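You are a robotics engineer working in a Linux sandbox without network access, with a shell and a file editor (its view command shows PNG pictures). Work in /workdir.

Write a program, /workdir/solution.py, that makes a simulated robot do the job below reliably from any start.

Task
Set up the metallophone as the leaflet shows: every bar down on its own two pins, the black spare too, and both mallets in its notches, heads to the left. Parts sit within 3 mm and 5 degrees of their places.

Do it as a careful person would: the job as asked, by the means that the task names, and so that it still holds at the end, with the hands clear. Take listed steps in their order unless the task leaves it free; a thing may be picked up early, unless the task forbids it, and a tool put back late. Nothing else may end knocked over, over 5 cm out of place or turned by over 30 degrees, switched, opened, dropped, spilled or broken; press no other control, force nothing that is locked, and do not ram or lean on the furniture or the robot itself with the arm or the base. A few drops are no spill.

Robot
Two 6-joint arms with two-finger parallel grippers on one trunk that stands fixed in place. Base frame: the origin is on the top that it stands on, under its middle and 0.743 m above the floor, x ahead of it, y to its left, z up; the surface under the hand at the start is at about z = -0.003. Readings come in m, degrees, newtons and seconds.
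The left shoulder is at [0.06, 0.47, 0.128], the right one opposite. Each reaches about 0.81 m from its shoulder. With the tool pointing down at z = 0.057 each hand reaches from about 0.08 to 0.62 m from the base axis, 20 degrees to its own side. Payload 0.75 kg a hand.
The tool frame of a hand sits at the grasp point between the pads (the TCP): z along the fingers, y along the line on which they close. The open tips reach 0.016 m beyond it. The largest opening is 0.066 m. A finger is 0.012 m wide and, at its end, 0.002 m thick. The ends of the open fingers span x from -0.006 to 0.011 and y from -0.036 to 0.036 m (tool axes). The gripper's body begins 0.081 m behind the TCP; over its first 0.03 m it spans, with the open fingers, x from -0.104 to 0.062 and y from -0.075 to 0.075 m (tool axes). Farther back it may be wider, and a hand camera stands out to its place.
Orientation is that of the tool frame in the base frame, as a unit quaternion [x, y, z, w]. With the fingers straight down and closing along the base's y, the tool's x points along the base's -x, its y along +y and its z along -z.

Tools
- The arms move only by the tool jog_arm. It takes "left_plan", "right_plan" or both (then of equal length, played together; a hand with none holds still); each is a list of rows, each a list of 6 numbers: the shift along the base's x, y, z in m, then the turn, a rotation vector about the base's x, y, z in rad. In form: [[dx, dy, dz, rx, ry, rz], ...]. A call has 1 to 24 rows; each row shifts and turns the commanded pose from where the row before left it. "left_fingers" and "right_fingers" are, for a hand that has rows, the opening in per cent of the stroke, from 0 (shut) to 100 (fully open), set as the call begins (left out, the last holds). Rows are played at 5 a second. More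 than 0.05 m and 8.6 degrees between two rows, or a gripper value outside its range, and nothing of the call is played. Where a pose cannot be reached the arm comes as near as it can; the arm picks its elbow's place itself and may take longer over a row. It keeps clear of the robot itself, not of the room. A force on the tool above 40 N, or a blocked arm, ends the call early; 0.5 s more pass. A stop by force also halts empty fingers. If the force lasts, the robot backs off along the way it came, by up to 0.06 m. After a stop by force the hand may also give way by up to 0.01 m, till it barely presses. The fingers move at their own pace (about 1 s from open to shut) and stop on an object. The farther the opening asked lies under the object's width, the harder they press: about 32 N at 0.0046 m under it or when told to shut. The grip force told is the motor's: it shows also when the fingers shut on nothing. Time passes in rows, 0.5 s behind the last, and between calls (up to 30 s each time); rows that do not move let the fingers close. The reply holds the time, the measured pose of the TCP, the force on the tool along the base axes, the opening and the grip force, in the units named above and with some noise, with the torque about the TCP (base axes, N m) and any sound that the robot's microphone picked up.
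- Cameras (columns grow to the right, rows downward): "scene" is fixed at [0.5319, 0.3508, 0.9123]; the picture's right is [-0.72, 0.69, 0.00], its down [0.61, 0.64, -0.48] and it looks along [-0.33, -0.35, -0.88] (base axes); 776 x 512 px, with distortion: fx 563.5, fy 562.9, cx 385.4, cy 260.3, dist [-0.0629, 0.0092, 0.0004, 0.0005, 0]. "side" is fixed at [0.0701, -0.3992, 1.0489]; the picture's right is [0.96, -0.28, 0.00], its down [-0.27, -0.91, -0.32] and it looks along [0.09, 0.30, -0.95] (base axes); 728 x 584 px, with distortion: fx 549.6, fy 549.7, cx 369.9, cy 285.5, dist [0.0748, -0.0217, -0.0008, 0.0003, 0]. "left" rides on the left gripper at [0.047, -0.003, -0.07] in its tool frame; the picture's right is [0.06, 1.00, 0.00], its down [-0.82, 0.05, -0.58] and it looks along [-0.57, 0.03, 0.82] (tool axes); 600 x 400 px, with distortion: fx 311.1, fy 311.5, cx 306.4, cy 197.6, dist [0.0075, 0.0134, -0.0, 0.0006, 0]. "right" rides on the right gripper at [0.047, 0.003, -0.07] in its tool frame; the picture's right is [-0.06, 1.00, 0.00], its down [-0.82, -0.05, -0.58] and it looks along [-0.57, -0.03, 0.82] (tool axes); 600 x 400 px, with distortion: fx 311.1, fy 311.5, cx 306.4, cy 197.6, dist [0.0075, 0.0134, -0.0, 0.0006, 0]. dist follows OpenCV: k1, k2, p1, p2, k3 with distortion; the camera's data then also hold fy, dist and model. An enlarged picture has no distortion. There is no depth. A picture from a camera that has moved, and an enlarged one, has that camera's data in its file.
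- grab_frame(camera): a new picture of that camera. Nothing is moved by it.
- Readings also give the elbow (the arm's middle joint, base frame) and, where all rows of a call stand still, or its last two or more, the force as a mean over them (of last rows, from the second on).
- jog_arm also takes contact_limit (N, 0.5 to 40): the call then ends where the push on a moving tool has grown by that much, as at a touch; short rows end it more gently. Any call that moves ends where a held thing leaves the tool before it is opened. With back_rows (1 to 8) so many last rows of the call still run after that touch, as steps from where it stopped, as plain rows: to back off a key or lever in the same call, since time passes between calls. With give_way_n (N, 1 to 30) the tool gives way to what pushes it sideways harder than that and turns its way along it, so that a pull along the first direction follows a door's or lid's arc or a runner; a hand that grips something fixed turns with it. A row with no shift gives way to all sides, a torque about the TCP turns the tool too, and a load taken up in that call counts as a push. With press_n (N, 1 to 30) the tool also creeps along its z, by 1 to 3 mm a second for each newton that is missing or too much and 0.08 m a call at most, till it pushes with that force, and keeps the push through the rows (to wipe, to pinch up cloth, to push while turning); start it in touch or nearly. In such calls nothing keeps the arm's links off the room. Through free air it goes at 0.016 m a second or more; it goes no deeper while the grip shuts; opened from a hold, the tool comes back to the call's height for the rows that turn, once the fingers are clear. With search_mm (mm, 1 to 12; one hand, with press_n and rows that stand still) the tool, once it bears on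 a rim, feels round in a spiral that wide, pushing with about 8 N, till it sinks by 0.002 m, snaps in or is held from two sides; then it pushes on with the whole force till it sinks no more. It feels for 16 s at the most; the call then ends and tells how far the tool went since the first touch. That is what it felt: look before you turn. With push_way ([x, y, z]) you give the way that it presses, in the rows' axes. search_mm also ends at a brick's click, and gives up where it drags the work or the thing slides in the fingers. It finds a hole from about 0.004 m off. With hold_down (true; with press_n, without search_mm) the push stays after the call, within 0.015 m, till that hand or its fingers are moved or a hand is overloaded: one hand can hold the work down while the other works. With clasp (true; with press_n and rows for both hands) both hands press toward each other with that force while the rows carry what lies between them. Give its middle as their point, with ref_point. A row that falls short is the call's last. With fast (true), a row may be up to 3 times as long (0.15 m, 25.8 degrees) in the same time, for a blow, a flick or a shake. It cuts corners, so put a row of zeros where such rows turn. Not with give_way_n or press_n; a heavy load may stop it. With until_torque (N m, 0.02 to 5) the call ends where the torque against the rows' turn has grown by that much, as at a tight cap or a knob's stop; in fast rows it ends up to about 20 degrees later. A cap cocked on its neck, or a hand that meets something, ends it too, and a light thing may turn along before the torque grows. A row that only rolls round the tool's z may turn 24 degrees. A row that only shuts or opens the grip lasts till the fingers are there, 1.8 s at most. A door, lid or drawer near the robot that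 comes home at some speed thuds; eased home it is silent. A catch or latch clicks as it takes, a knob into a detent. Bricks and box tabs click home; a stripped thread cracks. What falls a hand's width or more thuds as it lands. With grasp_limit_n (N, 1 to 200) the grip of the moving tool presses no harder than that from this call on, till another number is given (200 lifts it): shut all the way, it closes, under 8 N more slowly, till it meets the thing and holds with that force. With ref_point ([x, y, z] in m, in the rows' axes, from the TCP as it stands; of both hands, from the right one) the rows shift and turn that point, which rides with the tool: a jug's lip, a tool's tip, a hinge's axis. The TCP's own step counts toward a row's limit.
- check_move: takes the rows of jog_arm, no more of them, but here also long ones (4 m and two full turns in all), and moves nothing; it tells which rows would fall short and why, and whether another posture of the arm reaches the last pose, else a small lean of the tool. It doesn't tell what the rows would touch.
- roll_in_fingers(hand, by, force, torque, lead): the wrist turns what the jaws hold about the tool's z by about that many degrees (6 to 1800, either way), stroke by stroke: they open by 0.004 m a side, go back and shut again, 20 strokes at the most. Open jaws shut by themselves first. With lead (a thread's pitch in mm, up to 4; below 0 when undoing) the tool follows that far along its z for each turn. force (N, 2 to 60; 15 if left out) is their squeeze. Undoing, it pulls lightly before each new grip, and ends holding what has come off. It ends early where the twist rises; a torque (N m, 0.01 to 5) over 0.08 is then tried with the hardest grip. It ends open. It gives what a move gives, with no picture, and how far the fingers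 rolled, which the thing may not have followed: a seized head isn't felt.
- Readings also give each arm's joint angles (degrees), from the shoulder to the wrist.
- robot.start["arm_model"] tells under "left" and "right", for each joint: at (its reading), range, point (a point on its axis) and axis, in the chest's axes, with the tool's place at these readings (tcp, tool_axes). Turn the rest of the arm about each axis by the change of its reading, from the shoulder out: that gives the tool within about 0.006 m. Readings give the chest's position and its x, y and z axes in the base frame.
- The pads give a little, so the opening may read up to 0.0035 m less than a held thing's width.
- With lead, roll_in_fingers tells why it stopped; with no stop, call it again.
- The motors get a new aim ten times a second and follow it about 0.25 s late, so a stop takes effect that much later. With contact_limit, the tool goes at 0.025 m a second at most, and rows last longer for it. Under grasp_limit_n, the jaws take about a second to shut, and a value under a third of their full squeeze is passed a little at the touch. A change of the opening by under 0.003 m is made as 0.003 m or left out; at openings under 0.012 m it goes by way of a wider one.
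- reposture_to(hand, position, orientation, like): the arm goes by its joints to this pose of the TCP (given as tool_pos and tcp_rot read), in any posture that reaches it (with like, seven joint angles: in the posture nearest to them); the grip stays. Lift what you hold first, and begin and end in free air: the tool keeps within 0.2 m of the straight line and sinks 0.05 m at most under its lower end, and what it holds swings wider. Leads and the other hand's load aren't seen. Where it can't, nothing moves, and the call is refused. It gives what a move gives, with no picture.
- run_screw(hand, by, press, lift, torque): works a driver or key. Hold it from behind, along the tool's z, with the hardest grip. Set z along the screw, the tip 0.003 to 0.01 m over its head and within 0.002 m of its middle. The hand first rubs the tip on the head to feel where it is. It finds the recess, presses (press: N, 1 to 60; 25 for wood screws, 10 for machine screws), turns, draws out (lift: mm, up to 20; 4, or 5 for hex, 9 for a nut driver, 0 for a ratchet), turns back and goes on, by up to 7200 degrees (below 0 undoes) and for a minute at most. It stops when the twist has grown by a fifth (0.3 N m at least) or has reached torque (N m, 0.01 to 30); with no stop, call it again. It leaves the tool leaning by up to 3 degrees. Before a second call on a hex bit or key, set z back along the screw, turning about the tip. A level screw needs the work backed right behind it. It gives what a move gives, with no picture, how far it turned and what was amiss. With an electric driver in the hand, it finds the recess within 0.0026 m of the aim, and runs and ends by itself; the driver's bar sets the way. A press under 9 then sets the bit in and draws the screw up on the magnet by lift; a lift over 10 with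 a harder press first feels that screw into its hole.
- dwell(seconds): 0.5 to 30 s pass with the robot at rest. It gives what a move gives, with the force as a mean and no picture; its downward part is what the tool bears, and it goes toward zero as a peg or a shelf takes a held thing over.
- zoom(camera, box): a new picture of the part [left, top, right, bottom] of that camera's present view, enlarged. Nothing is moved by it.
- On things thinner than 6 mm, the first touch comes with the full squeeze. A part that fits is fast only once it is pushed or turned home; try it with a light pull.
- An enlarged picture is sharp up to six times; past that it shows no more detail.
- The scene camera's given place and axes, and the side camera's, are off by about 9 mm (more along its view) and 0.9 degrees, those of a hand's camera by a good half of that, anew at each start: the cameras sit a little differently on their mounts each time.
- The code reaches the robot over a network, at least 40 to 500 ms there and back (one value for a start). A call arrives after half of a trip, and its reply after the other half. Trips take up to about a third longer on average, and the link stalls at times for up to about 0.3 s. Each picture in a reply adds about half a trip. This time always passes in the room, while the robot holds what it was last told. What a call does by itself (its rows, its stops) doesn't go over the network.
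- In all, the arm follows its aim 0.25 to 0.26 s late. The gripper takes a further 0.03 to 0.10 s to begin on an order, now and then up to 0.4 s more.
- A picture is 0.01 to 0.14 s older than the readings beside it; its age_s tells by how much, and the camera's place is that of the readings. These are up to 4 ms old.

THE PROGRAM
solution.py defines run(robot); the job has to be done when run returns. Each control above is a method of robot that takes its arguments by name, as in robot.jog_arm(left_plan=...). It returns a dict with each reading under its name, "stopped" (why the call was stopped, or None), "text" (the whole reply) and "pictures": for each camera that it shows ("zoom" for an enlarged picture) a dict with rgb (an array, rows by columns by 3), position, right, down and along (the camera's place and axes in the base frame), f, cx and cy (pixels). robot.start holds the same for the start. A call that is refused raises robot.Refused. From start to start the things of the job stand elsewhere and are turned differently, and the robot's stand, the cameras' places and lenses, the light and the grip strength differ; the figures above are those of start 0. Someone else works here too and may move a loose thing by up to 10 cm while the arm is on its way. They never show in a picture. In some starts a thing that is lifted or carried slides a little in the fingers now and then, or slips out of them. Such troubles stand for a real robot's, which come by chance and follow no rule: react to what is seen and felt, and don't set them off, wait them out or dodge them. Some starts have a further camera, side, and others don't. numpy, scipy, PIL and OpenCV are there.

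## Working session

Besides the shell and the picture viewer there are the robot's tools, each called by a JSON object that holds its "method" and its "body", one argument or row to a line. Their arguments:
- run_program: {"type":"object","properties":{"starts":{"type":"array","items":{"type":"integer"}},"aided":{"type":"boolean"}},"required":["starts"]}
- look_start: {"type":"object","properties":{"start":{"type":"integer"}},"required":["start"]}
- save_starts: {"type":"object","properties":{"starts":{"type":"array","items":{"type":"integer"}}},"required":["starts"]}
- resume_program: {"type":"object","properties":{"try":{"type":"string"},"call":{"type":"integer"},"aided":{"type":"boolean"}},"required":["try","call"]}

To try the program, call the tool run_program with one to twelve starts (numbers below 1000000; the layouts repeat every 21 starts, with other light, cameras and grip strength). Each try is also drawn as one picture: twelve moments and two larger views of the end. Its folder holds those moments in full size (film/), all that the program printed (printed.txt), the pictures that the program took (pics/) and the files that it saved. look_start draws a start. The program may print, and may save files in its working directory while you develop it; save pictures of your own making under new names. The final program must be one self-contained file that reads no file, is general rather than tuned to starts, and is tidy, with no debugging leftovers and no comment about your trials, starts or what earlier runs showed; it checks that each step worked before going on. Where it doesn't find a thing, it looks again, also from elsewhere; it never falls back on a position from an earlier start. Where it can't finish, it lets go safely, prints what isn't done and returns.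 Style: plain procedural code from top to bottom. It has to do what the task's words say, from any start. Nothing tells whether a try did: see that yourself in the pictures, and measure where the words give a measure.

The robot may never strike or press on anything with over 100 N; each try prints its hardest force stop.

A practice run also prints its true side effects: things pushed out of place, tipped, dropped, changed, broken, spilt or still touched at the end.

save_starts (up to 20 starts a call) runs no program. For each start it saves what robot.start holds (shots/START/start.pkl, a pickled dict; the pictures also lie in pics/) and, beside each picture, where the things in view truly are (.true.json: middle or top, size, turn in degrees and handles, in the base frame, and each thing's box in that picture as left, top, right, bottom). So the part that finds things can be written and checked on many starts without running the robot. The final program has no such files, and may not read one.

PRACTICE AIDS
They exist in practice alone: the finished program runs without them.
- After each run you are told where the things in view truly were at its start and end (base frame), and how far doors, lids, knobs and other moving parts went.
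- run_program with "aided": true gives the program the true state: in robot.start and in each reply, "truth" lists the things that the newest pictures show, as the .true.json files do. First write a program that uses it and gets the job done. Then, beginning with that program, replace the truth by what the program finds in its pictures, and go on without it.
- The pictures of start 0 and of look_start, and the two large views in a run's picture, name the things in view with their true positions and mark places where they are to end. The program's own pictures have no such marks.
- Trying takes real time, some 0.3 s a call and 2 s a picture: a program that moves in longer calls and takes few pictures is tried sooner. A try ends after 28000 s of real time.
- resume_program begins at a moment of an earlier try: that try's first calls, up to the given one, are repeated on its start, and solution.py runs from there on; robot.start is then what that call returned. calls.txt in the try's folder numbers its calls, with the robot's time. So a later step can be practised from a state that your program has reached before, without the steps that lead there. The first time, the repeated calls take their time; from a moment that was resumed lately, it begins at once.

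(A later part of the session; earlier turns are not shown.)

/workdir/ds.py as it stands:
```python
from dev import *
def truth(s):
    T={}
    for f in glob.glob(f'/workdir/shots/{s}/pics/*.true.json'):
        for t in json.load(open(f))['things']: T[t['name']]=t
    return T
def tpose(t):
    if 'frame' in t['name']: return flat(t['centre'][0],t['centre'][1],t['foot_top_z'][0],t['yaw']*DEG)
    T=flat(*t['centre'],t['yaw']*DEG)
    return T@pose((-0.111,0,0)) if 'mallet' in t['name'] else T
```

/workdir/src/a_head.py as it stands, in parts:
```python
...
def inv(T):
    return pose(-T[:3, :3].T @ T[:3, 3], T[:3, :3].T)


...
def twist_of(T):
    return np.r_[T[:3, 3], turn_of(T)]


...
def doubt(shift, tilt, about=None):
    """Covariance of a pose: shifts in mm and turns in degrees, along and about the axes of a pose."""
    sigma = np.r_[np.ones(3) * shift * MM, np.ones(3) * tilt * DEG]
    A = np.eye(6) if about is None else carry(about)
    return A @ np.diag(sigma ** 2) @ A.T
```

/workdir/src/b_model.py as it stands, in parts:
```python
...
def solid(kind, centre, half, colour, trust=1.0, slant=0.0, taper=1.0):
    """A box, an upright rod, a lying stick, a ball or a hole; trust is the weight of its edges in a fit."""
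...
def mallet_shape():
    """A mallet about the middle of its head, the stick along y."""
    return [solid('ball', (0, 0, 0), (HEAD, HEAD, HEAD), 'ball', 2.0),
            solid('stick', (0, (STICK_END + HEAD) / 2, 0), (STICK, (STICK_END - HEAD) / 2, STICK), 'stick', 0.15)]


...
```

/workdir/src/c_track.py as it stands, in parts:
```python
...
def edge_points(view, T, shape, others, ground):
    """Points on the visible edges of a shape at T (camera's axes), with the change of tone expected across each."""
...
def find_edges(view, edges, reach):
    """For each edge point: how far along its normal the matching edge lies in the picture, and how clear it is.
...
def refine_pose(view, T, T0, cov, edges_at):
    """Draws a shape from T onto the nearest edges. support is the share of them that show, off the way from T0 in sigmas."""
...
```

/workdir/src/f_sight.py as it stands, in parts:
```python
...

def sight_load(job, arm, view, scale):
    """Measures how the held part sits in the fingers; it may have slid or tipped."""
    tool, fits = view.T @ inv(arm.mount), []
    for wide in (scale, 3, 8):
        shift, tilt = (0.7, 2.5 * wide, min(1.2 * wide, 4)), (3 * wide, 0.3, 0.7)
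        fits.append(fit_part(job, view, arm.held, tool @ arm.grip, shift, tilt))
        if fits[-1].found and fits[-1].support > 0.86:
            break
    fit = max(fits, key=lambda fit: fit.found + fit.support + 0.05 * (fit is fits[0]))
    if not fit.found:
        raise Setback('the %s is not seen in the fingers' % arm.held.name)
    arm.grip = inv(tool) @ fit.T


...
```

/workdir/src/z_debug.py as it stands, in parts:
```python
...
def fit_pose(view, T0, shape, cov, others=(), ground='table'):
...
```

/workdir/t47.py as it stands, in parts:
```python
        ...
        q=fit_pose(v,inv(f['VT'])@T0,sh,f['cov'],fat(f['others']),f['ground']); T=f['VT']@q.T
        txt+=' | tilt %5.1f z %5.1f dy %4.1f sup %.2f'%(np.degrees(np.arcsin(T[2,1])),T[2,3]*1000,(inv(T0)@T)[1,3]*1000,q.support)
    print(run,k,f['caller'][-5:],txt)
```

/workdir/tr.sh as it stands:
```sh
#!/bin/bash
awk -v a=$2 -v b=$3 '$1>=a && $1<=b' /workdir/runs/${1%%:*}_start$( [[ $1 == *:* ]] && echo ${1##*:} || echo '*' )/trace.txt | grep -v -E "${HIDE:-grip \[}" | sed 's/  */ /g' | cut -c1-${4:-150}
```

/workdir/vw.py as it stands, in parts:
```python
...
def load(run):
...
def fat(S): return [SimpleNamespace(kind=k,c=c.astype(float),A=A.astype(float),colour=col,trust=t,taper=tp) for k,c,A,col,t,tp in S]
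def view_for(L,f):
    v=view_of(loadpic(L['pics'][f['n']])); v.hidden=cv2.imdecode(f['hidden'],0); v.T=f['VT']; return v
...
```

View /workdir/runs/023_start22/film.png

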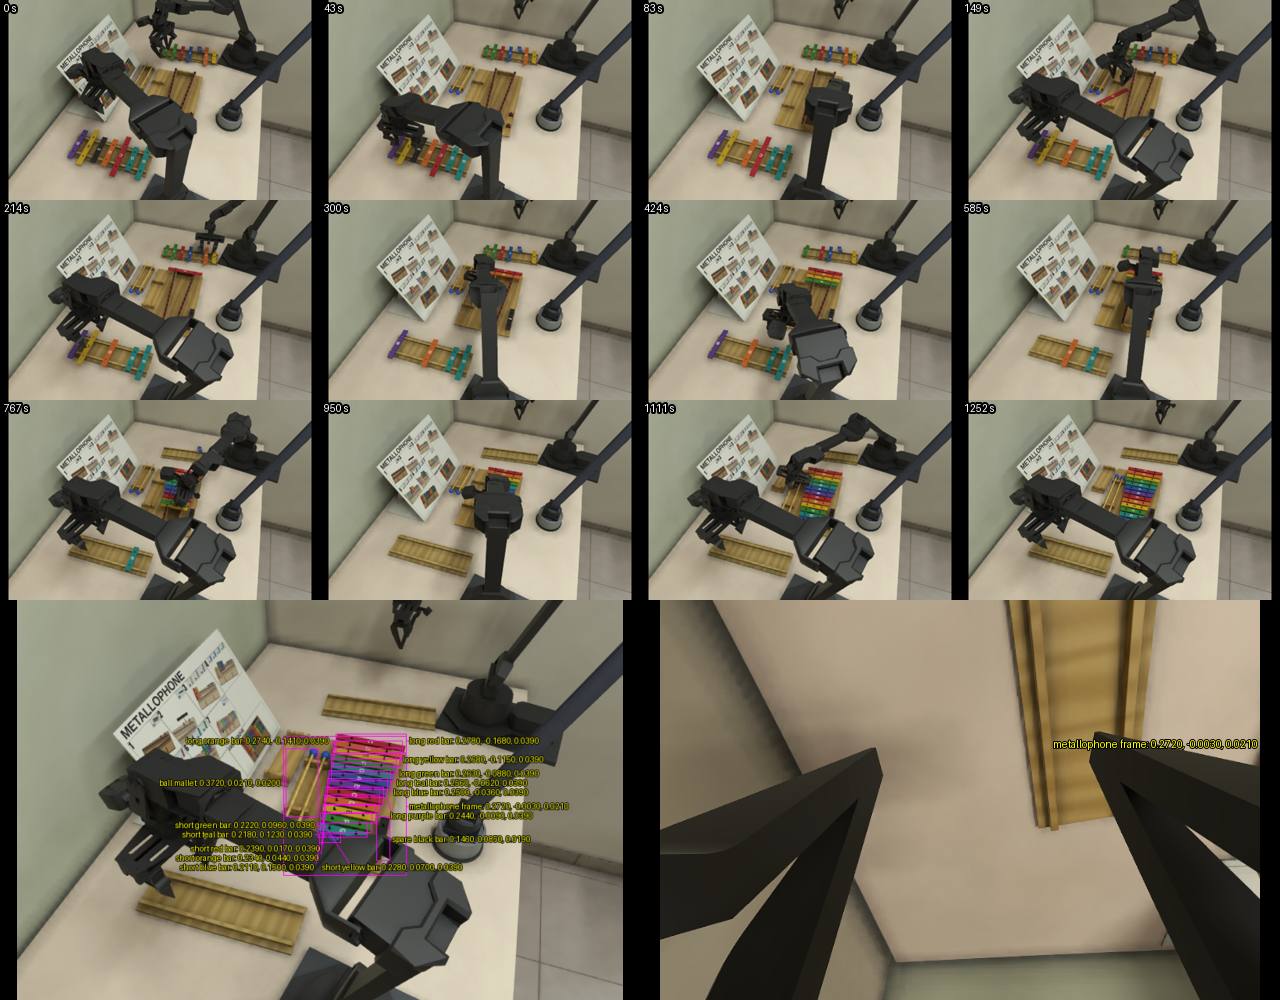

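```bash
cd /workdir && HIDE="grip|spot" ./tr.sh 023:21 552 556 110 | grep -v "misfit 0"; HIDE="grip|spot" ./tr.sh 023:21 604 606 110;  HIDE="grip|spot|worth" ./tr.sh 023:21 622 629 110
```

```text
 552 1339.5 fit#365 frame sup 0.80 n 616 off 1.2 [ 0.5 0.3 -6.8] [-0.1 0.3 -0. ] 
 552 1339.5 fit#366 black sup 0.96 n 97 off 0.4 [ 0.4 -0. -0. ] [ 0. -0. 0.1] 1.0 0.9 1.0
 552 1339.5 fit#367 red sup 0.99 n 140 off 0.3 [ 0. -0.1 -0. ] [-0.1 0. 0. ] 1.0 1.0 0.9
 552 1339.5 misfit 1.08 [ 0. -0.1]
 552 1339.5 misfit 1.08 [ 0. -0.1]
 552 1339.5 fit#368 orange sup 0.99 n 135 off 0.2 [ 0. 0. -0.] [-0. 0. 0.1] 1.0 1.0 0.9
 552 1339.5 misfit 1.17 [ 0. -0.]
 552 1339.5 misfit 1.17 [ 0. -0.]
 552 1339.5 fit#369 yellow sup 0.99 n 135 off 0.2 [ 0. -0.1 -0. ] [-0. 0. 0.1] 1.0 1.0 0.9
 552 1339.5 misfit 1.49 [ 0. -0.]
 552 1339.5 misfit 1.49 [ 0. -0.]
 552 1339.5 fit#370 green sup 0.97 n 132 off 0.3 [ 0. -0.1 -0. ] [-0. 0. 0.] 1.0 0.9 0.9
 552 1339.5 misfit 1.58 [ 0. -0.]
 552 1339.5 misfit 1.58 [ 0. -0.]
 552 1339.5 fit#371 teal sup 0.95 n 121 off 0.4 [ 0. -0.3 -0. ] [-0. -0. -0.] 0.9 1.0 1.0
 552 1339.5 fit#372 blue sup 0.99 n 124 off 0.3 [-0. -0.2 -0. ] [-0. 0. 0.1] 1.0 0.9 0.9
 552 1339.5 misfit 1.58 [ 0. -0.]
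 552 1339.5 misfit 1.58 [ 0. -0.]
 552 1339.5 fit#373 purple sup 0.83 n 99 off 1.4 [-1.3 -0.2 -0. ] [-0. -0. -0.1] 0.8 0.9 0.9
 552 1339.5 misfit 1.07 [ 0. -0.]
 552 1339.5 misfit 1.07 [ 0. -0.]
 552 1339.5 fit#374 red sup 0.28 n 31 off 0.4 [0.3 0.3 0. ] [ 0. 0. -0.1] 0.2 0.9 0.5
 552 1339.5 fit#375 orange sup 0.97 n 109 off 0.8 [ 0.4 -0.1 -0. ] [-0. -0. 0.5] 1.0 1.0 0.9
 552 1339.5 misfit 1.01 [ 0. -0.]
 552 1339.5 misfit 1.01 [ 0. -0.]
 552 1339.5 fit#376 yellow sup 0.97 n 105 off 0.6 [ 0.4 -0.3 -0. ] [-0. -0. -0.3] 1.0 0.9 0.9
 552 1339.5 misfit 1.02 [ 0. -0.]
 552 1339.5 misfit 1.02 [ 0. -0.]
 552 1339.5 fit#377 green sup 0.98 n 103 off 0.4 [ 0.1 -0.3 -0. ] [-0. -0. -0.] 1.0 0.9 0.9
 552 1339.5 fit#378 teal sup 0.96 n 97 off 0.2 [-0. -0.2 -0. ] [-0. -0. 0.] 1.0 0.9 0.9
 552 1339.5 misfit 1.19 [ 0. -0.]
 552 1339.5 misfit 1.19 [ 0. -0.]
 552 1339.5 fit#379 blue sup 0.99 n 92 off 0.3 [-0.2 0.1 -0. ] [-0. -0. 0.] 1.0 0.9 1.0
 552 1339.5 fit#380 ball sup 0.75 n 39 off 2.0 [ 0.5 1.9 -0. ] [ 0. 0. -0.1] 0.7 0.9
 552 1339.5 misfit 3.15 [-0. 0.]
 552 1339.5 misfit 3.15 [-0. 0.]
 552 1339.5 fit#381 ball sup 0.77 n 40 off 1.9 [ 0.5 1.9 -0. ] [0. 0. 0.] 0.7 0.9
 552 1339.5 misfit 3.18 [-0. 0.]
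 552 1339.5 misfit 3.18 [-0. 0.]
 553 1339.5 fit#382 frame sup 0.87 n 518 off 2.3 [31.8 -0.6 -3.4] [-0.3 -0.9 -0.3] 
 553 1339.5 fit#383 red sup 0.68 n 61 off 2.2 [1.8 1. 0.1] [-0. -0. 0.] 0.6 1.0 0.8
 553 1339.5 misfit 2.82 [0.1 0.1]
 553 1339.5 misfit 2.82 [0.1 0.1]
 553 1339.5 fit#384 ball sup 0.87 n 42 off 2.3 [0.8 2. 0.1] [-0.1 0. -0.1] 1.0 0.6
 553 1339.5 misfit 3.30 [ 0.1 -0.1]
 553 1339.5 misfit 3.30 [ 0.1 -0.1]
 553 1339.5 fit#385 ball sup 0.91 n 44 off 2.1 [0.9 2. 0.1] [-0. 0. 0.2] 1.0 0.7
 553 1339.5 misfit 3.34 [ 0.1 -0.1]
 553 1339.5 misfit 3.34 [ 0.1 -0.1]
 553 1339.5 advance ======== short red bar
 553 1339.5 calibrate
 554 1354.0 travel l [237.8 35.1 200. ] left [-0.8 1.1 -0.9] [0.7 0.2 0.3] w 66.0
 555 1354.0 fit#386 frame sup 0.83 n 315 off 0.4 [-1.2 1.8 -4.3] [0. 0.4 0.4] 
 556 1357.5 travel l [296.4 29.6 160. ] left [ 1.5 -0.3 -2.1] [0. 0.1 0.4] w 66.0
 604 1461.6 fit#435 frame sup 0.72 n 279 off 0.5 [1.1 0.5 1. ] [ 0.1 -0.1 -0.1] 
 604 1461.6 misfit 0.55 [0.3 0.4]
 604 1461.6 fit#436 red sup 1.00 n 148 off 0.8 [ 0.3 -0.6 0.1] [-0.4 -0. 0.4] 1.0 1.0 1.0
 604 1461.6 worth 1.06
 604 1461.6 misfit 0.80 [ 0.3 -0.2]
 604 1461.6 fit#437 blue sup 0.69 n 97 off 0.2 [ 0.1 0. -0. ] [ 0. -0. -0.1] 0.6 0.9 0.9
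 604 1461.6 misfit 1.47 [-0. -0.]
 604 1461.6 misfit 1.47 [-0. -0.]
 604 1461.6 fit#438 purple sup 0.98 n 147 off 0.6 [-0.2 -0. -0.1] [-0. 0. 0.4] 1.0 1.0 1.0
 604 1461.6 misfit 1.08 [-0. -0.1]
 604 1461.6 misfit 1.08 [-0. -0.1]
 604 1461.6 fit#439 orange sup 0.88 n 141 off 0.8 [ 0.5 0. -0.1] [-0. -0. 0.4] 0.9 1.0 0.9
 604 1461.6 misfit 0.47 [-0.1 -0.1]
 604 1461.6 misfit 0.47 [-0.1 -0.1]
 604 1461.6 fit#440 yellow sup 0.95 n 130 off 0.4 [ 0.1 0.1 -0.1] [ 0. 0. -0.] 0.9 1.0 1.0
 604 1461.6 misfit 1.00 [-0.1 -0.1]
 604 1461.6 misfit 1.00 [-0.1 -0.1]
 604 1461.6 at [ 306.6 -105.7 45.6] yaw -95.3 tilt -0.4 SEATED
 604 1461.6 advance ======== first mallet
 604 1461.6 plan right cost 1.0 way 1 place 82 open 20 lean 0 seat
 604 1461.6 inspect
 605 1470.2 travel r [ 205.6 -129.2 104. ] left [0.7 0.6 0.9] [ 0.1 0.4 -0.1] w 66.0
 606 1470.2 fit#441 frame sup 0.78 n 224 off 0.8 [-1.1 -0.1 2.4] [ 0.1 0.2 -0. ] 
 606 1470.2 misfit 1.57 [0. 0.]
 606 1470.2 fit#442 ball sup 0.80 n 39 off 2.0 [-0.4 1.3 -2.1] [1. 0. 0.2] 0.9 0.6
 606 1470.2 worth 0.85
 606 1470.2 fit#443 ball sup 0.80 n 39 off 0.7 [ 1.1 -2.4 -5.2] [ 2.1 -0. 0.5] 0.9 0.6
 606 1470.2 worth 0.80
 606 1470.2 fit#444 ball sup 0.70 n 34 off 1.2 [-0.2 -7.4 -8.9] [ 2.2 -0. -0.3] 0.8 0.6
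 606 1470.2 worth 0.70
 606 1470.2 fit#445 ball sup 0.91 n 42 off 1.0 [ 0.4 -3.7 -4.5] [-1.6 0. 0. ] 0.9 0.9
 606 1470.2 worth 0.91
 606 1470.2 fit#446 ball sup 0.79 n 40 off 1.0 [-0. -3.5 -6.3] [3.3 0. 0.5] 0.7 0.9
 606 1470.2 worth 0.79
 606 1470.2 misfit 2.66 [ -5.5 -10.1]
 606 1470.2 at [222.3 43.2 23. ] yaw 174.4 tilt -1.6 
 606 1470.2 plan right cost 0.8 way 1 place 60 open 20 lean 0 seat
 606 1470.2 take
 622 1507.4 go r [216.1 -17. 33.9] left [-0.9 -0.4 -0.8] [0.2 0.1 0.1] w 3.1
 623 1507.4 fit#455 ball sup 0.83 n 48 off 0.1 [ 0. -0.1 -0. ] [0. 0. 0.] 0.8 0.8
 623 1507.4 fit#456 ball sup 0.83 n 48 off 0.0 [ 0. -0.3 -0.1] [ 0.1 0. -0. ] 0.8 0.8
 623 1507.4 fit#457 ball sup 0.83 n 48 off 0.0 [ 0. -0.1 -0.1] [0.1 0. 0. ] 0.8 0.8
 623 1507.4 fit#458 frame sup 0.89 n 27 off 0.4 [-0.3 -0. -0.3] [0. 0.1 0.1] 
 623 1507.4 misfit 0.98 [-0.2 -0.2]
 624 1510.7 go r [215.5 -17.9 33.1] left [-0.2 0.2 -0.3] [ 0.1 0.1 -0. ] w 3.1
 624 1510.7 slip_in True
 624 1510.7 let_go
 626 1514.7 go r [214.8 -17.5 52.8] left [ 0.7 -1.7 0.5] [-0.3 0. -0.3] w 12.1
 627 1516.5 go r [215.5 -19.2 103.8] left [-0.5 1.1 0.2] [ 0.1 0. -0.2] w 12.1
 627 1516.5 inspect
 628 1519.0 travel r [ 204. -128.5 104. ] left [3.2 0.8 2.4] [ 0.5 -0.4 0.4] w 65.8
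 629 1519.0 fit#459 frame sup 0.80 n 226 off 2.1 [-1.2 4.6 4.3] [ 0.1 -0.2 -0.2] 
 629 1519.0 misfit 1.01 [-0.7 -1. ]
 629 1519.0 fit#460 ball sup 0.79 n 38 off 1.7 [ 0.1 1.1 -1.8] [0.9 0. 0. ] 0.9 0.6
 629 1519.0 fit#461 ball sup 0.81 n 39 off 0.5 [-0.6 -1.3 -4.6] [ 2.7 -0. -0.4] 0.9 0.6
 629 1519.0 fit#462 ball sup 0.74 n 36 off 1.6 [-1.7 -8.5 -9. ] [ 1.9 -0. -1.2] 0.9 0.6
 629 1519.0 fit#463 ball sup 0.93 n 43 off 0.9 [-0.4 -4.2 -4. ] [-1.6 0. 0.1] 0.9 0.9
 629 1519.0 fit#464 ball sup 0.89 n 44 off 1.4 [-0.8 -6.1 -7.5] [ 2.5 -0. 0.3] 0.9 0.8
 629 1519.0 misfit 3.62 [ -5.8 -10.5]
 629 1519.0 at [221.9 44.3 22.8] yaw 174.3 tilt -1.7 
 629 1519.0 advance ======== first mallet
 629 1519.0 plan right cost 0.8 way 1 place 60 open 20 lean 0 seat
 629 1519.0 inspect
```

```bash
cd /workdir && python3 vw.py 023:21 1 1.6 374+373+380+381 && cp m0.png m1.png; CROP=200,0,400,300 python3 vw.py 023:21 3 3 442 445 p606; HIDE="grip|misfit" ./tr.sh 023:21 565 576 110 | head -40
```

```text
(223, 223)
(223, 223)
 565 1376.8 travel r [ 253.6 -128.2 130. ] left [ 2.8 -0.2 -0. ] [ 0.2 -0.2 -0.2] w 66.0
 566 1376.8 fit#391 frame sup 0.78 n 320 off 0.9 [-0.4 -3.2 -0.5] [-0.1 0.1 -0. ] 
 566 1376.8 mount [-5. -1.7 7.5] offset [ 2.4 2.1 -2.3 -3.3 1.3 -2.6]
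 566 1376.8 plan right cost 5.8 way -1 place -18 open 40 lean 0 seat
 566 1376.8 inspect
 567 1382.7 travel r [ 280.5 -103.2 107. ] left [ 0.2 2.1 -0.4] [ 0.2 -0.7 -0.3] w 66.0
 568 1382.7 fit#392 frame sup 0.71 n 272 off 0.6 [ 0.4 -1.4 -1.2] [-0.1 -0. 0. ] 
 568 1382.7 fit#393 frame sup 0.71 n 272 off 0.2 [ 0.4 -1.4 -1.2] [-0.1 -0. 0. ] 
 568 1382.7 fit#394 red sup 0.21 n 31 off 1.1 [0.4 0.9 0. ] [-0.1 0. 0.8] 0.1 0.8 0.5
 568 1382.7 worth 0.00
 568 1382.7 spot h 46 s-red:0.72
 568 1382.7 fit#395 red sup 0.96 n 150 off 1.6 [-1.1 -4.1 1.9] [2.6 2.1 1.3] 1.0 0.9 0.9
 568 1382.7 worth 0.96
 568 1382.7 fit#396 blue sup 0.68 n 97 off 0.2 [ 0. 0. -0.] [ 0. -0. -0.1] 0.6 0.9 0.9
 568 1382.7 fit#397 purple sup 0.76 n 114 off 0.3 [ 0.1 0.1 -0. ] [ 0. 0. -0.2] 0.7 1.0 0.8
 568 1382.7 fit#398 orange sup 0.89 n 146 off 0.7 [ 0.2 0.1 -0.1] [ 0. -0. -0.2] 0.9 0.9 0.9
 568 1382.7 fit#399 yellow sup 0.97 n 134 off 0.4 [ 0.1 0.2 -0.1] [ 0. -0. -0.1] 1.0 1.0 0.9
 568 1382.7 at [308.1 -99.5 47.4] yaw -84.7 tilt 2.6 
 568 1382.7 plan right cost 4.4 way -1 place -18 open 25 lean 0 seat
 568 1382.7 take
 570 1391.8 down r [ 292.2 -101. 77.2] left [ 0.7 1.7 -0.6] [ 0.1 -0.2 -0.4] w 25.3
 571 1391.8 fit#400 red sup 0.92 n 181 off 0.8 [-1.3 -0.2 -0.3] [-0.2 1. 0.1] 1.0 0.9 0.7
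 571 1391.8 tip [ -0.4 -16.4 14.4] True
 572 1395.6 go r [291.9 -99.7 58. ] left [-0.6 1.5 4.4] [ 0.3 -0.1 0.2] w 25.0
 573 1395.6 fit#401 red sup 0.89 n 184 off 0.7 [-0.2 -0.2 -0.6] [0.4 1.3 0.1] 0.9 0.8 0.8
 573 1395.6 tip [ -1.5 -18.3 1. ] True
 574 1398.9 go r [291.7 -99.5 57.3] left [-0.6 1.6 5.1] [ 0.6 -0.3 0.2] w 24.8
 575 1398.9 fit#402 red sup 0.89 n 181 off 0.6 [-0.2 0.1 -0.3] [0. 1.2 0.1] 0.9 0.8 0.8
 575 1398.9 tip [ -1.6 -18.3 0.9] True
 575 1398.9 SETBACK the fingers did not get down beside the short red bar
 575 1398.9 advance ======== short red bar
 575 1398.9 plan right cost 5.8 way -1 place -6 open 25 lean 0 seat
 575 1398.9 inspect
 576 1401.9 go r [291. -97.9 104.1] left [-0.7 -3.4 -8.9] [-0.9 0.5 -0.3] w 25.3
```

View /workdir/m1.png

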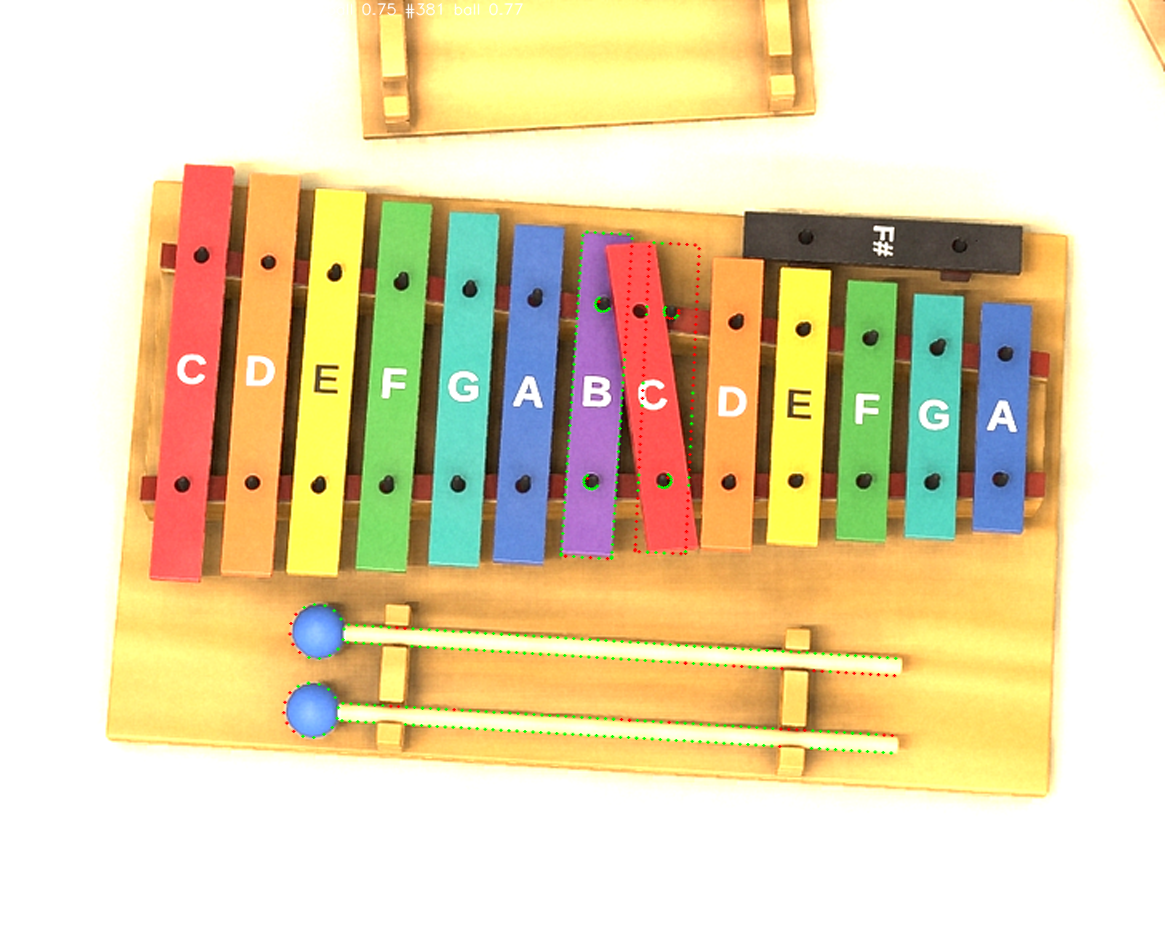

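View /workdir/m0.png

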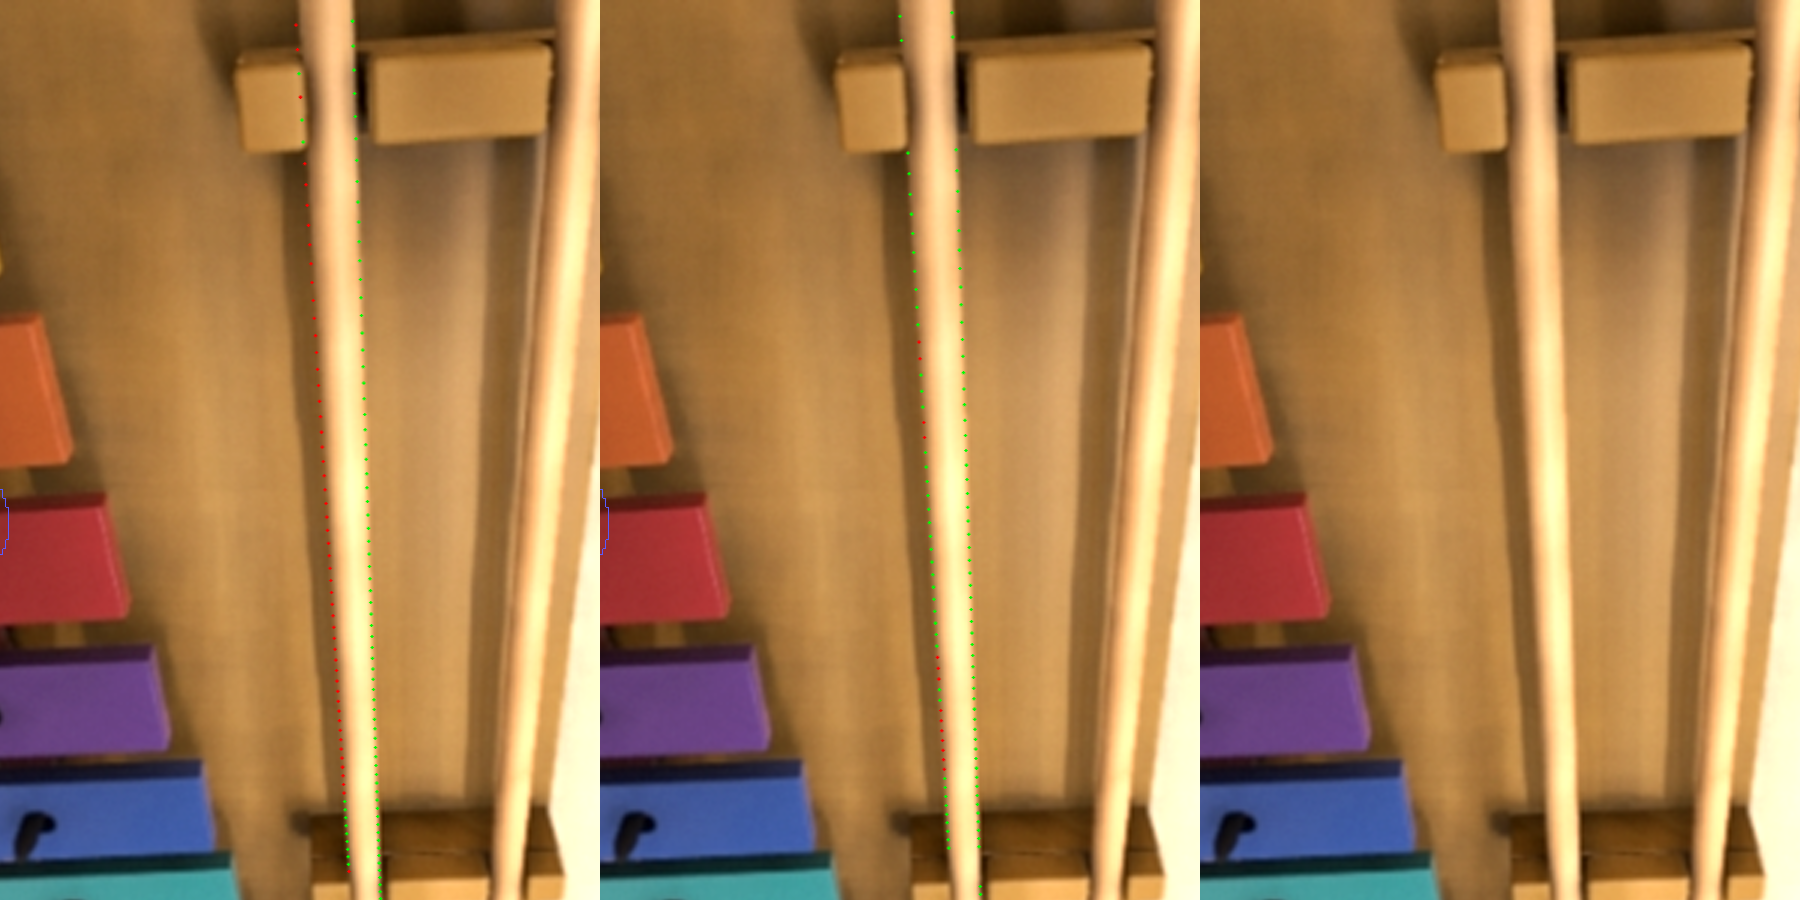

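```bash
cd /workdir && python3 - <<'E'
from ds import *
print(truth(0)['ball mallet'])
E
cat > t48.py <<'E'
from vw import *
for run,ks in (('23:21',None),('23:22',None),('22',None)):
  L=load(run); done=set()
  for k,f in enumerate(L['fits']):
    if f['what']!='ball' or f['support']<0.6 or f['cov'][2,2]>3e-6 or f['caller'] in('sight_load',): continue
    v=view_for(L,f); best=[]
    for h in (10.0,10.3,10.6,10.9,11.2):
      for s in (3.0,3.2,3.5):
        HEAD,STICK=h,s; sh=mallet_shape()
        q=refine_pose(v,f['T'],f['T0'],doubt(np.array([1.5,3,0.05]),np.array([0.02,0.01,1])),lambda X:edge_points(v,X,sh,fat(f['others']),f['ground'])) if 0 else None
    sh=[solid('ball',(0,0,0),(10.6,)*3,'ball',2.0),solid('stick',(0,122,0),(3.25,111,3.25),'stick',0.3)]
    q=fit_pose(v,f['T0'],sh,doubt(np.array([1.5,3,0.05]),np.array([0.02,0.01,1])),fat(f['others']),f['ground'])
    e=edge_points(v,q.T,sh,fat(f['others']),f['ground']); gap,clear=find_edges(v,e,2.5); mm=gap*e.points[:,2]/v.f[0]*1000
    print(run,k,f['caller'][-6:],'ball %.2f stick %.2f'%(10.6+np.mean(mm[(e.owner==0)&(clear>0.5)]),3.25+np.mean(mm[(e.owner==1)&(clear>0.5)])),'sup %.2f'%q.support,(twist_of(inv(f['T0'])@q.T)[:3]*1000).round(1),'mm/px %.2f'%(e.points[0,2]/v.f[0]*1000))
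E
python3 t48.py; HIDE="grip|misfit|fit#|worth|spot" ./tr.sh 023:21 410 418 130
```

```text
{'name': 'ball mallet', 'centre': [0.457, -0.088, 0.018], 'size': [0.244, 0.022, 0.022], 'yaw': -89.0, 'tilt': 9, 'foot_top_z': [0.005, 0.03], 'box': [-6, 170, 150, 179]}
23:21 337 uesses ball 10.51 stick 3.05 sup 0.98 [-0.3  4.4 -0. ] mm/px 0.78
23:21 359 uesses ball 10.52 stick 3.03 sup 0.95 [ 0.3  4.8 -0. ] mm/px 0.78
23:21 380 seated ball 10.60 stick 3.05 sup 1.00 [ 0.4  2.6 -0. ] mm/px 0.64
23:21 381 seated ball 10.60 stick 3.11 sup 1.00 [ 0.6  2.5 -0. ] mm/px 0.64
23:21 384 seated ball 10.66 stick 2.93 sup 0.98 [0.6 2.5 0. ] mm/px 0.70
23:21 385 seated ball 10.69 stick 2.99 sup 0.99 [ 0.8  2.4 -0. ] mm/px 0.69
23:21 442 uesses ball 10.61 stick 3.06 sup 0.96 [-0.3  4.3 -0. ] mm/px 0.75
23:21 460 uesses ball 10.57 stick 3.02 sup 0.93 [ 0.3  3.8 -0. ] mm/px 0.75
23:21 466 uesses ball 10.49 stick 3.03 sup 0.95 [ 0.4  3.9 -0. ] mm/px 0.75
23:21 485 uesses ball 10.60 stick 3.08 sup 0.94 [ 1.5  2.4 -0. ] mm/px 0.75
23:21 491 uesses ball 10.62 stick 3.09 sup 0.97 [ 1.6  2.4 -0. ] mm/px 0.75
23:21 509 uesses ball 10.48 stick 3.05 sup 0.96 [ 1.5  3.3 -0. ] mm/px 0.75
23:21 515 uesses ball 10.68 stick 3.06 sup 0.93 [ 1.5  3.3 -0. ] mm/px 0.76
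23:21 517 uesses ball 10.50 stick 3.06 sup 0.95 [ 0.4  4.5 -0. ] mm/px 0.75
23:21 518 seated ball 10.39 stick 3.01 sup 0.94 [ 0.1  2.2 -0. ] mm/px 0.75
23:22 288 uesses ball 10.61 stick 3.16 sup 0.92 [-0.3  3.3 -0. ] mm/px 0.59
23:22 334 uesses ball 10.72 stick 3.13 sup 0.98 [-0.8  1.4  0. ] mm/px 0.64
23:22 335 seated ball 10.69 stick 3.28 sup 0.98 [-0.3  2.   0. ] mm/px 0.65
23:22 355 seated ball 10.61 stick 2.65 sup 0.86 [-0.7  1.5 -0. ] mm/px 0.84
23:22 356 seated ball 10.64 stick 2.59 sup 0.87 [-0.7  0.5 -0. ] mm/px 0.84
23:22 358 seated ball 10.50 stick 2.88 sup 0.97 [-0.5  1.9 -0. ] mm/px 0.87
23:22 366 uesses ball 10.67 stick 3.23 sup 1.00 [-0.4  3.7 -0. ] mm/px 0.73
23:22 367 seated ball 10.72 stick 3.15 sup 0.98 [0.2 0.9 0. ] mm/px 0.74
22 281 uesses ball 10.63 stick 3.00 sup 0.88 [1.5 0.6 0. ] mm/px 0.58
22 291 uesses ball 10.64 stick 3.10 sup 0.83 [1.5 0.6 0. ] mm/px 0.58
22 429 uesses ball 10.60 stick 3.02 sup 0.76 [ 0.7  1.6 -0. ] mm/px 0.66
22 454 uesses ball 10.71 stick 2.97 sup 0.81 [-0.4  2.3 -0. ] mm/px 0.66
22 481 review ball 10.68 stick 2.73 sup 0.82 [0.2 0.1 0. ] mm/px 0.68
22 482 review ball 10.75 stick 2.77 sup 0.78 [0.1 1.  0. ] mm/px 0.67
 410 998.8 lay_down
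 411 1002.9 go l [213. -72.9 55.3] left [ 0.1 -2.5 0.4] [ 0.1 -0.1 0. ] w 18.8
 413 1007.4 go l [213. -72.9 25.3] left [-1.7 -3.3 13.6] [-1.1 -0.3 -0.5] w 18.8
 414 1010.5 !! stopped in row 11 (left hand): the held thing left the tool; the commanded pose is now the measured one []
 414 1010.5 SETBACK the left arm was stopped: stopped in row 11 (left hand): the held thing left the tool; the commanded pose is n
 414 1010.5 advance ======== short teal bar
 414 1010.5 plan right cost 3.2 way 1 place 12 open 33 lean 0 seat
 414 1010.5 inspect
 415 1013.4 go l [212.3 -74.1 103.3] left [ 0.4 0.7 -0.1] [ 0.4 0. -0.1] w 2.2
 417 1023.6 travel l [328.2 437.1 220. ] left [-4.8 -0.6 -2.3] [0.2 1. 0. ] w 66.0
```

```bash
cd /workdir && wc -l src/*.py && cat src/a_head.py src/b_model.py
```

```text
   90 src/a_head.py
  126 src/b_model.py
  266 src/c_track.py
  264 src/d_arm.py
  217 src/e_find.py
  277 src/f_sight.py
  155 src/g_plan.py
  292 src/h_job.py
  102 src/z_debug.py
 1789 total
"""Sets up the metallophone: the spare bar, the bars from long to short, then the two mallets."""
from itertools import product
from types import SimpleNamespace

import cv2
import numpy as np
from scipy.optimize import linear_sum_assignment
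from scipy.spatial.transform import Rotation

MM = 0.001
DEG = np.pi / 180
UP = np.array([0.0, 0.0, 1.0])


# ---------------------------------------------------------------- poses

def pose(position=(0, 0, 0), rotation=None):
    T = np.eye(4)
    T[:3, 3] = position
    if rotation is not None:
        T[:3, :3] = rotation
    return T


def turn(vector):
    return Rotation.from_rotvec(vector).as_matrix()


def turn_of(R):
    return Rotation.from_matrix(R[:3, :3]).as_rotvec()


def flat(x, y, z, yaw=0.0):
    return pose((x, y, z), turn(UP * yaw))


def inv(T):
    return pose(-T[:3, :3].T @ T[:3, 3], T[:3, :3].T)


def moved(T, points):
    return np.asarray(points) @ T[:3, :3].T + T[:3, 3]


def shifted(T, shift):
    return pose(T[:3, 3] + shift, T[:3, :3])


def yaw_of(T):
    return np.arctan2(T[1, 0], T[0, 0])


def wrap(angle):
    return (angle + np.pi) % (2 * np.pi) - np.pi


def unit(v):
    return v / (norm(v)[..., None] + 1e-12)


def dot(a, b):
    return np.einsum('...i,...i->...', a, b)


def norm(v):
    return np.sqrt(dot(v, v))


def twist(d):
    """The pose change for six numbers: a shift and a rotation vector."""
    return pose(d[:3], turn(d[3:]))


def twist_of(T):
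    return np.r_[T[:3, 3], turn_of(T)]


def carry(T):
    """The matrix that takes a twist given in the axes of T to the axes that T is given in."""
    A = np.zeros((6, 6))
    A[:3, :3] = A[3:, 3:] = T[:3, :3]
    A[:3, 3:] = np.cross(T[:3, 3], T[:3, :3].T).T
    return A


def doubt(shift, tilt, about=None):
    """Covariance of a pose: shifts in mm and turns in degrees, along and about the axes of a pose."""
    sigma = np.r_[np.ones(3) * shift * MM, np.ones(3) * tilt * DEG]
    A = np.eye(6) if about is None else carry(about)
    return A @ np.diag(sigma ** 2) @ A.T


# ---------------------------------------------------------------- shapes of the things (sizes in mm)

COLOURS = {'red': (175, 35, 38), 'orange': (215, 105, 35), 'yellow': (205, 165, 35), 'green': (45, 125, 50),
           'teal': (35, 135, 135), 'blue': (35, 65, 150), 'purple': (95, 45, 135), 'black': (38, 38, 38),
           'wood': (165, 120, 75), 'felt': (95, 35, 36), 'pin': (24, 24, 24), 'table': (195, 185, 160),
           'shade': (105, 80, 55), 'ball': (30, 70, 150), 'stick': (205, 160, 105)}
GLOSSY = ['red', 'orange', 'yellow', 'green', 'teal', 'blue', 'purple', 'black', 'ball']
SCALE = list(zip(GLOSSY, 'CDEFGAB'))
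PITCH, LONGEST, SHORTER, BAR_LINE = 27.0, 172.0, 6.5, 27.0
BAR_WIDTH, BAR_THICK, HOLE, NODE = 20.0, 5.0, 3.0, 0.276
BOARD, FELT, PIN_HEIGHT = 10.0, 42.7, 15.0
SPARE_SEAT, SPARE_LENGTH = (112.0, 104.0, 22.6), 114.0
NOTCH_BLOCKS, NOTCH_LINE, NOTCH_APART, NOTCH_FLOOR, NOTCH_TOP = (-75.0, 85.0), -88.4, 15.7, 24.0, 31.3
HEAD, STICK, STICK_END, HEAD_SEAT = 10.9, 3.5, 233.0, -110.0
FINGER = np.array([(13.5, 14.4, -13.4), (7.4, 1.9, 16.1), (7.4, 0.2, 16.1), (-2.3, 0.05, 15.8), (-15.8, 3.8, -21.4)]) * MM


def solid(kind, centre, half, colour, trust=1.0, slant=0.0, taper=1.0):
    """A box, an upright rod, a lying stick, a ball or a hole; trust is the weight of its edges in a fit."""
    A = np.diag(np.asarray(half, float) * MM)
    A[1, 0] = slant * A[0, 0]
    if kind == 'stick':
        kind, A = 'rod', A[:, [2, 0, 1]]
    return SimpleNamespace(kind=kind, c=np.asarray(centre, float) * MM, A=A, colour=colour, trust=trust, taper=taper)


def block(x, y, half_x, half_y, foot, top, colour, trust, slant=0.0):
    return solid('box', (x, y, (foot + top) / 2), (half_x, half_y, (top - foot) / 2), colour, trust, slant)


def placed(shape, T, trust=1.0):
    return [SimpleNamespace(**{**vars(s), 'c': moved(T, s.c), 'A': T[:3, :3] @ s.A, 'trust': s.trust * trust}) for s in shape]


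def distance_to(shape, points):
    """How far points are from the nearest solid of a shape; below 0 inside one."""
    best = np.full(points.shape[:-1], 1.0)
    for s in shape:
        if s.kind != 'hole':
            B = np.linalg.inv(s.A)
            beyond = (np.abs((points - s.c) @ B.T) - 1) / norm(B)
            best = np.minimum(best, norm(beyond.clip(0)) + beyond.max(-1).clip(None, 0))
    return best


def bar_shape(colour, length):
    """A bar about its middle: x across it, y along it and toward the top of its letter."""
    half = np.array((BAR_WIDTH, length, BAR_THICK)) / 2
    holes = [solid('hole', (0, side * NODE * length, half[2]), (HOLE, HOLE, 2 * half[2]), colour, 2.5) for side in (-1, 1)]
    return [solid('box', (0, 0, 0), half, colour)] + holes


def mallet_shape():
    """A mallet about the middle of its head, the stick along y."""
    return [solid('ball', (0, 0, 0), (HEAD, HEAD, HEAD), 'ball', 2.0),
            solid('stick', (0, (STICK_END + HEAD) / 2, 0), (STICK, (STICK_END - HEAD) / 2, STICK), 'stick', 0.15)]


def pin_shape(x, y, foot):
    return [solid('rod', (x, y, foot + 5.75), (1.8, 1.8, 5.75), 'pin'),
            solid('rod', (x, y, foot + PIN_HEIGHT - 1.75), (1.8, 1.8, 1.75), 'pin', taper=0.45)]


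def frame_shape():
    """The frame over the middle of its foot: x from the long bars to the short ones, y away from the player."""
    parts = [block(0, 0, 189.7, 117.7, 0, BOARD, 'wood', 0.4)]
    for side in (-1, 1):
        y, slant = BAR_LINE + side * NODE * (LONGEST - 6 * SHORTER), -side * NODE * SHORTER / PITCH
        parts += [block(0, y, 180, 6, BOARD, FELT - 2.7, 'wood', 0, slant),
                  block(0, y, 180, 4.85, FELT - 2.7, FELT, 'felt', 1, slant),
                  block(side * 176, BAR_LINE, 5, 36.7 - side * 11.7, BOARD, 38, 'wood', 0)]
        for x in PITCH * np.arange(-6, 7):
            parts += pin_shape(x, y + slant * x, FELT)
        x, y, top = np.add(SPARE_SEAT, (side * NODE * SPARE_LENGTH, 0, 0))
        parts += [block(x, y, 5.7, 9.7, BOARD, top, 'felt', 0.7)] + pin_shape(x, y, top)
    for x in NOTCH_BLOCKS:
        parts.append(block(x, NOTCH_LINE, 4.85, 28.25, BOARD, NOTCH_FLOOR, 'wood', 0.5))
        for y, half in ((0, 11.25), (-24.2, 4.05), (24.2, 4.05)):
            parts.append(block(x, NOTCH_LINE + y, 4.85, half, NOTCH_FLOOR, NOTCH_TOP, 'wood', 0.5))
    return parts


def finger_outline(width):
    """The edges by which the hand's camera sees the two fingers, in the tool's axes."""
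    parts = []
    for side in (-1, 1):
        points = (FINGER + (0, width / 2, 0)) * (1, side, 1)
        for a, b, out in zip(points, points[1:], ((1, 0, 1), (1, 0, 1), (0, -side, 0), (0, -side, 0))):
            A = np.array([out, np.cross(out, b - a), (b - a) / 2]).T
            parts.append(SimpleNamespace(kind='line', c=(a + b) / 2, A=A, colour='pin', trust=1.0, taper=1.0))
    return parts


def on_axis(*places):
    return np.array([(0, y, 0) for y in places]) * MM


def make_part(name, seat, **facts):
    """A part lies along its y. Its keys are the points that must meet the seat, which takes it from the height entry."""
    return SimpleNamespace(name=name, seat=seat, T=None, score=0.0, rest=None, ruled_out=[], missed=[], **facts)


def make_bar(name, colour, letter, length, seat, yaw):
    return make_part(name, flat(*np.add(seat, (0, 0, BAR_THICK / 2)) * MM, yaw), is_bar=True, colour=colour, letter=letter,
                     length=length * MM, width=BAR_WIDTH * MM, thick=BAR_THICK * MM, belly=BAR_THICK / 2 * MM,
                     shape=bar_shape(colour, length),
                     ends=on_axis(-length / 2, length / 2), keys=on_axis(-NODE * length, NODE * length), entry=PIN_HEIGHT * MM)


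def make_mallet(name, side):
    seat = flat(*np.array((HEAD_SEAT, NOTCH_LINE + side * NOTCH_APART, NOTCH_FLOOR + STICK)) * MM, -np.pi / 2)
    return make_part(name, seat, is_bar=False, width=2 * STICK * MM, thick=2 * STICK * MM, belly=HEAD * MM, shape=mallet_shape(),
                     ends=on_axis(-HEAD, STICK_END), keys=on_axis(*np.subtract(NOTCH_BLOCKS, HEAD_SEAT)),
                     entry=(NOTCH_TOP - NOTCH_FLOOR) * MM)


def leaflet_steps():
    """The parts in the leaflet's order, each with its seat in the frame's axes."""
    parts = [make_bar('spare black bar', 'black', 'F#', SPARE_LENGTH, SPARE_SEAT, -np.pi / 2)]
    for k in range(13):
        colour, letter = SCALE[k % 7]
        name = ('long ' if k < 7 else 'short ') + colour + ' bar'
        parts.append(make_bar(name, colour, letter, LONGEST - k * SHORTER, ((k - 6) * PITCH, BAR_LINE, FELT + 0.3), 0.0))
    return parts + [make_mallet('first mallet', 1), make_mallet('second mallet', -1)]
```

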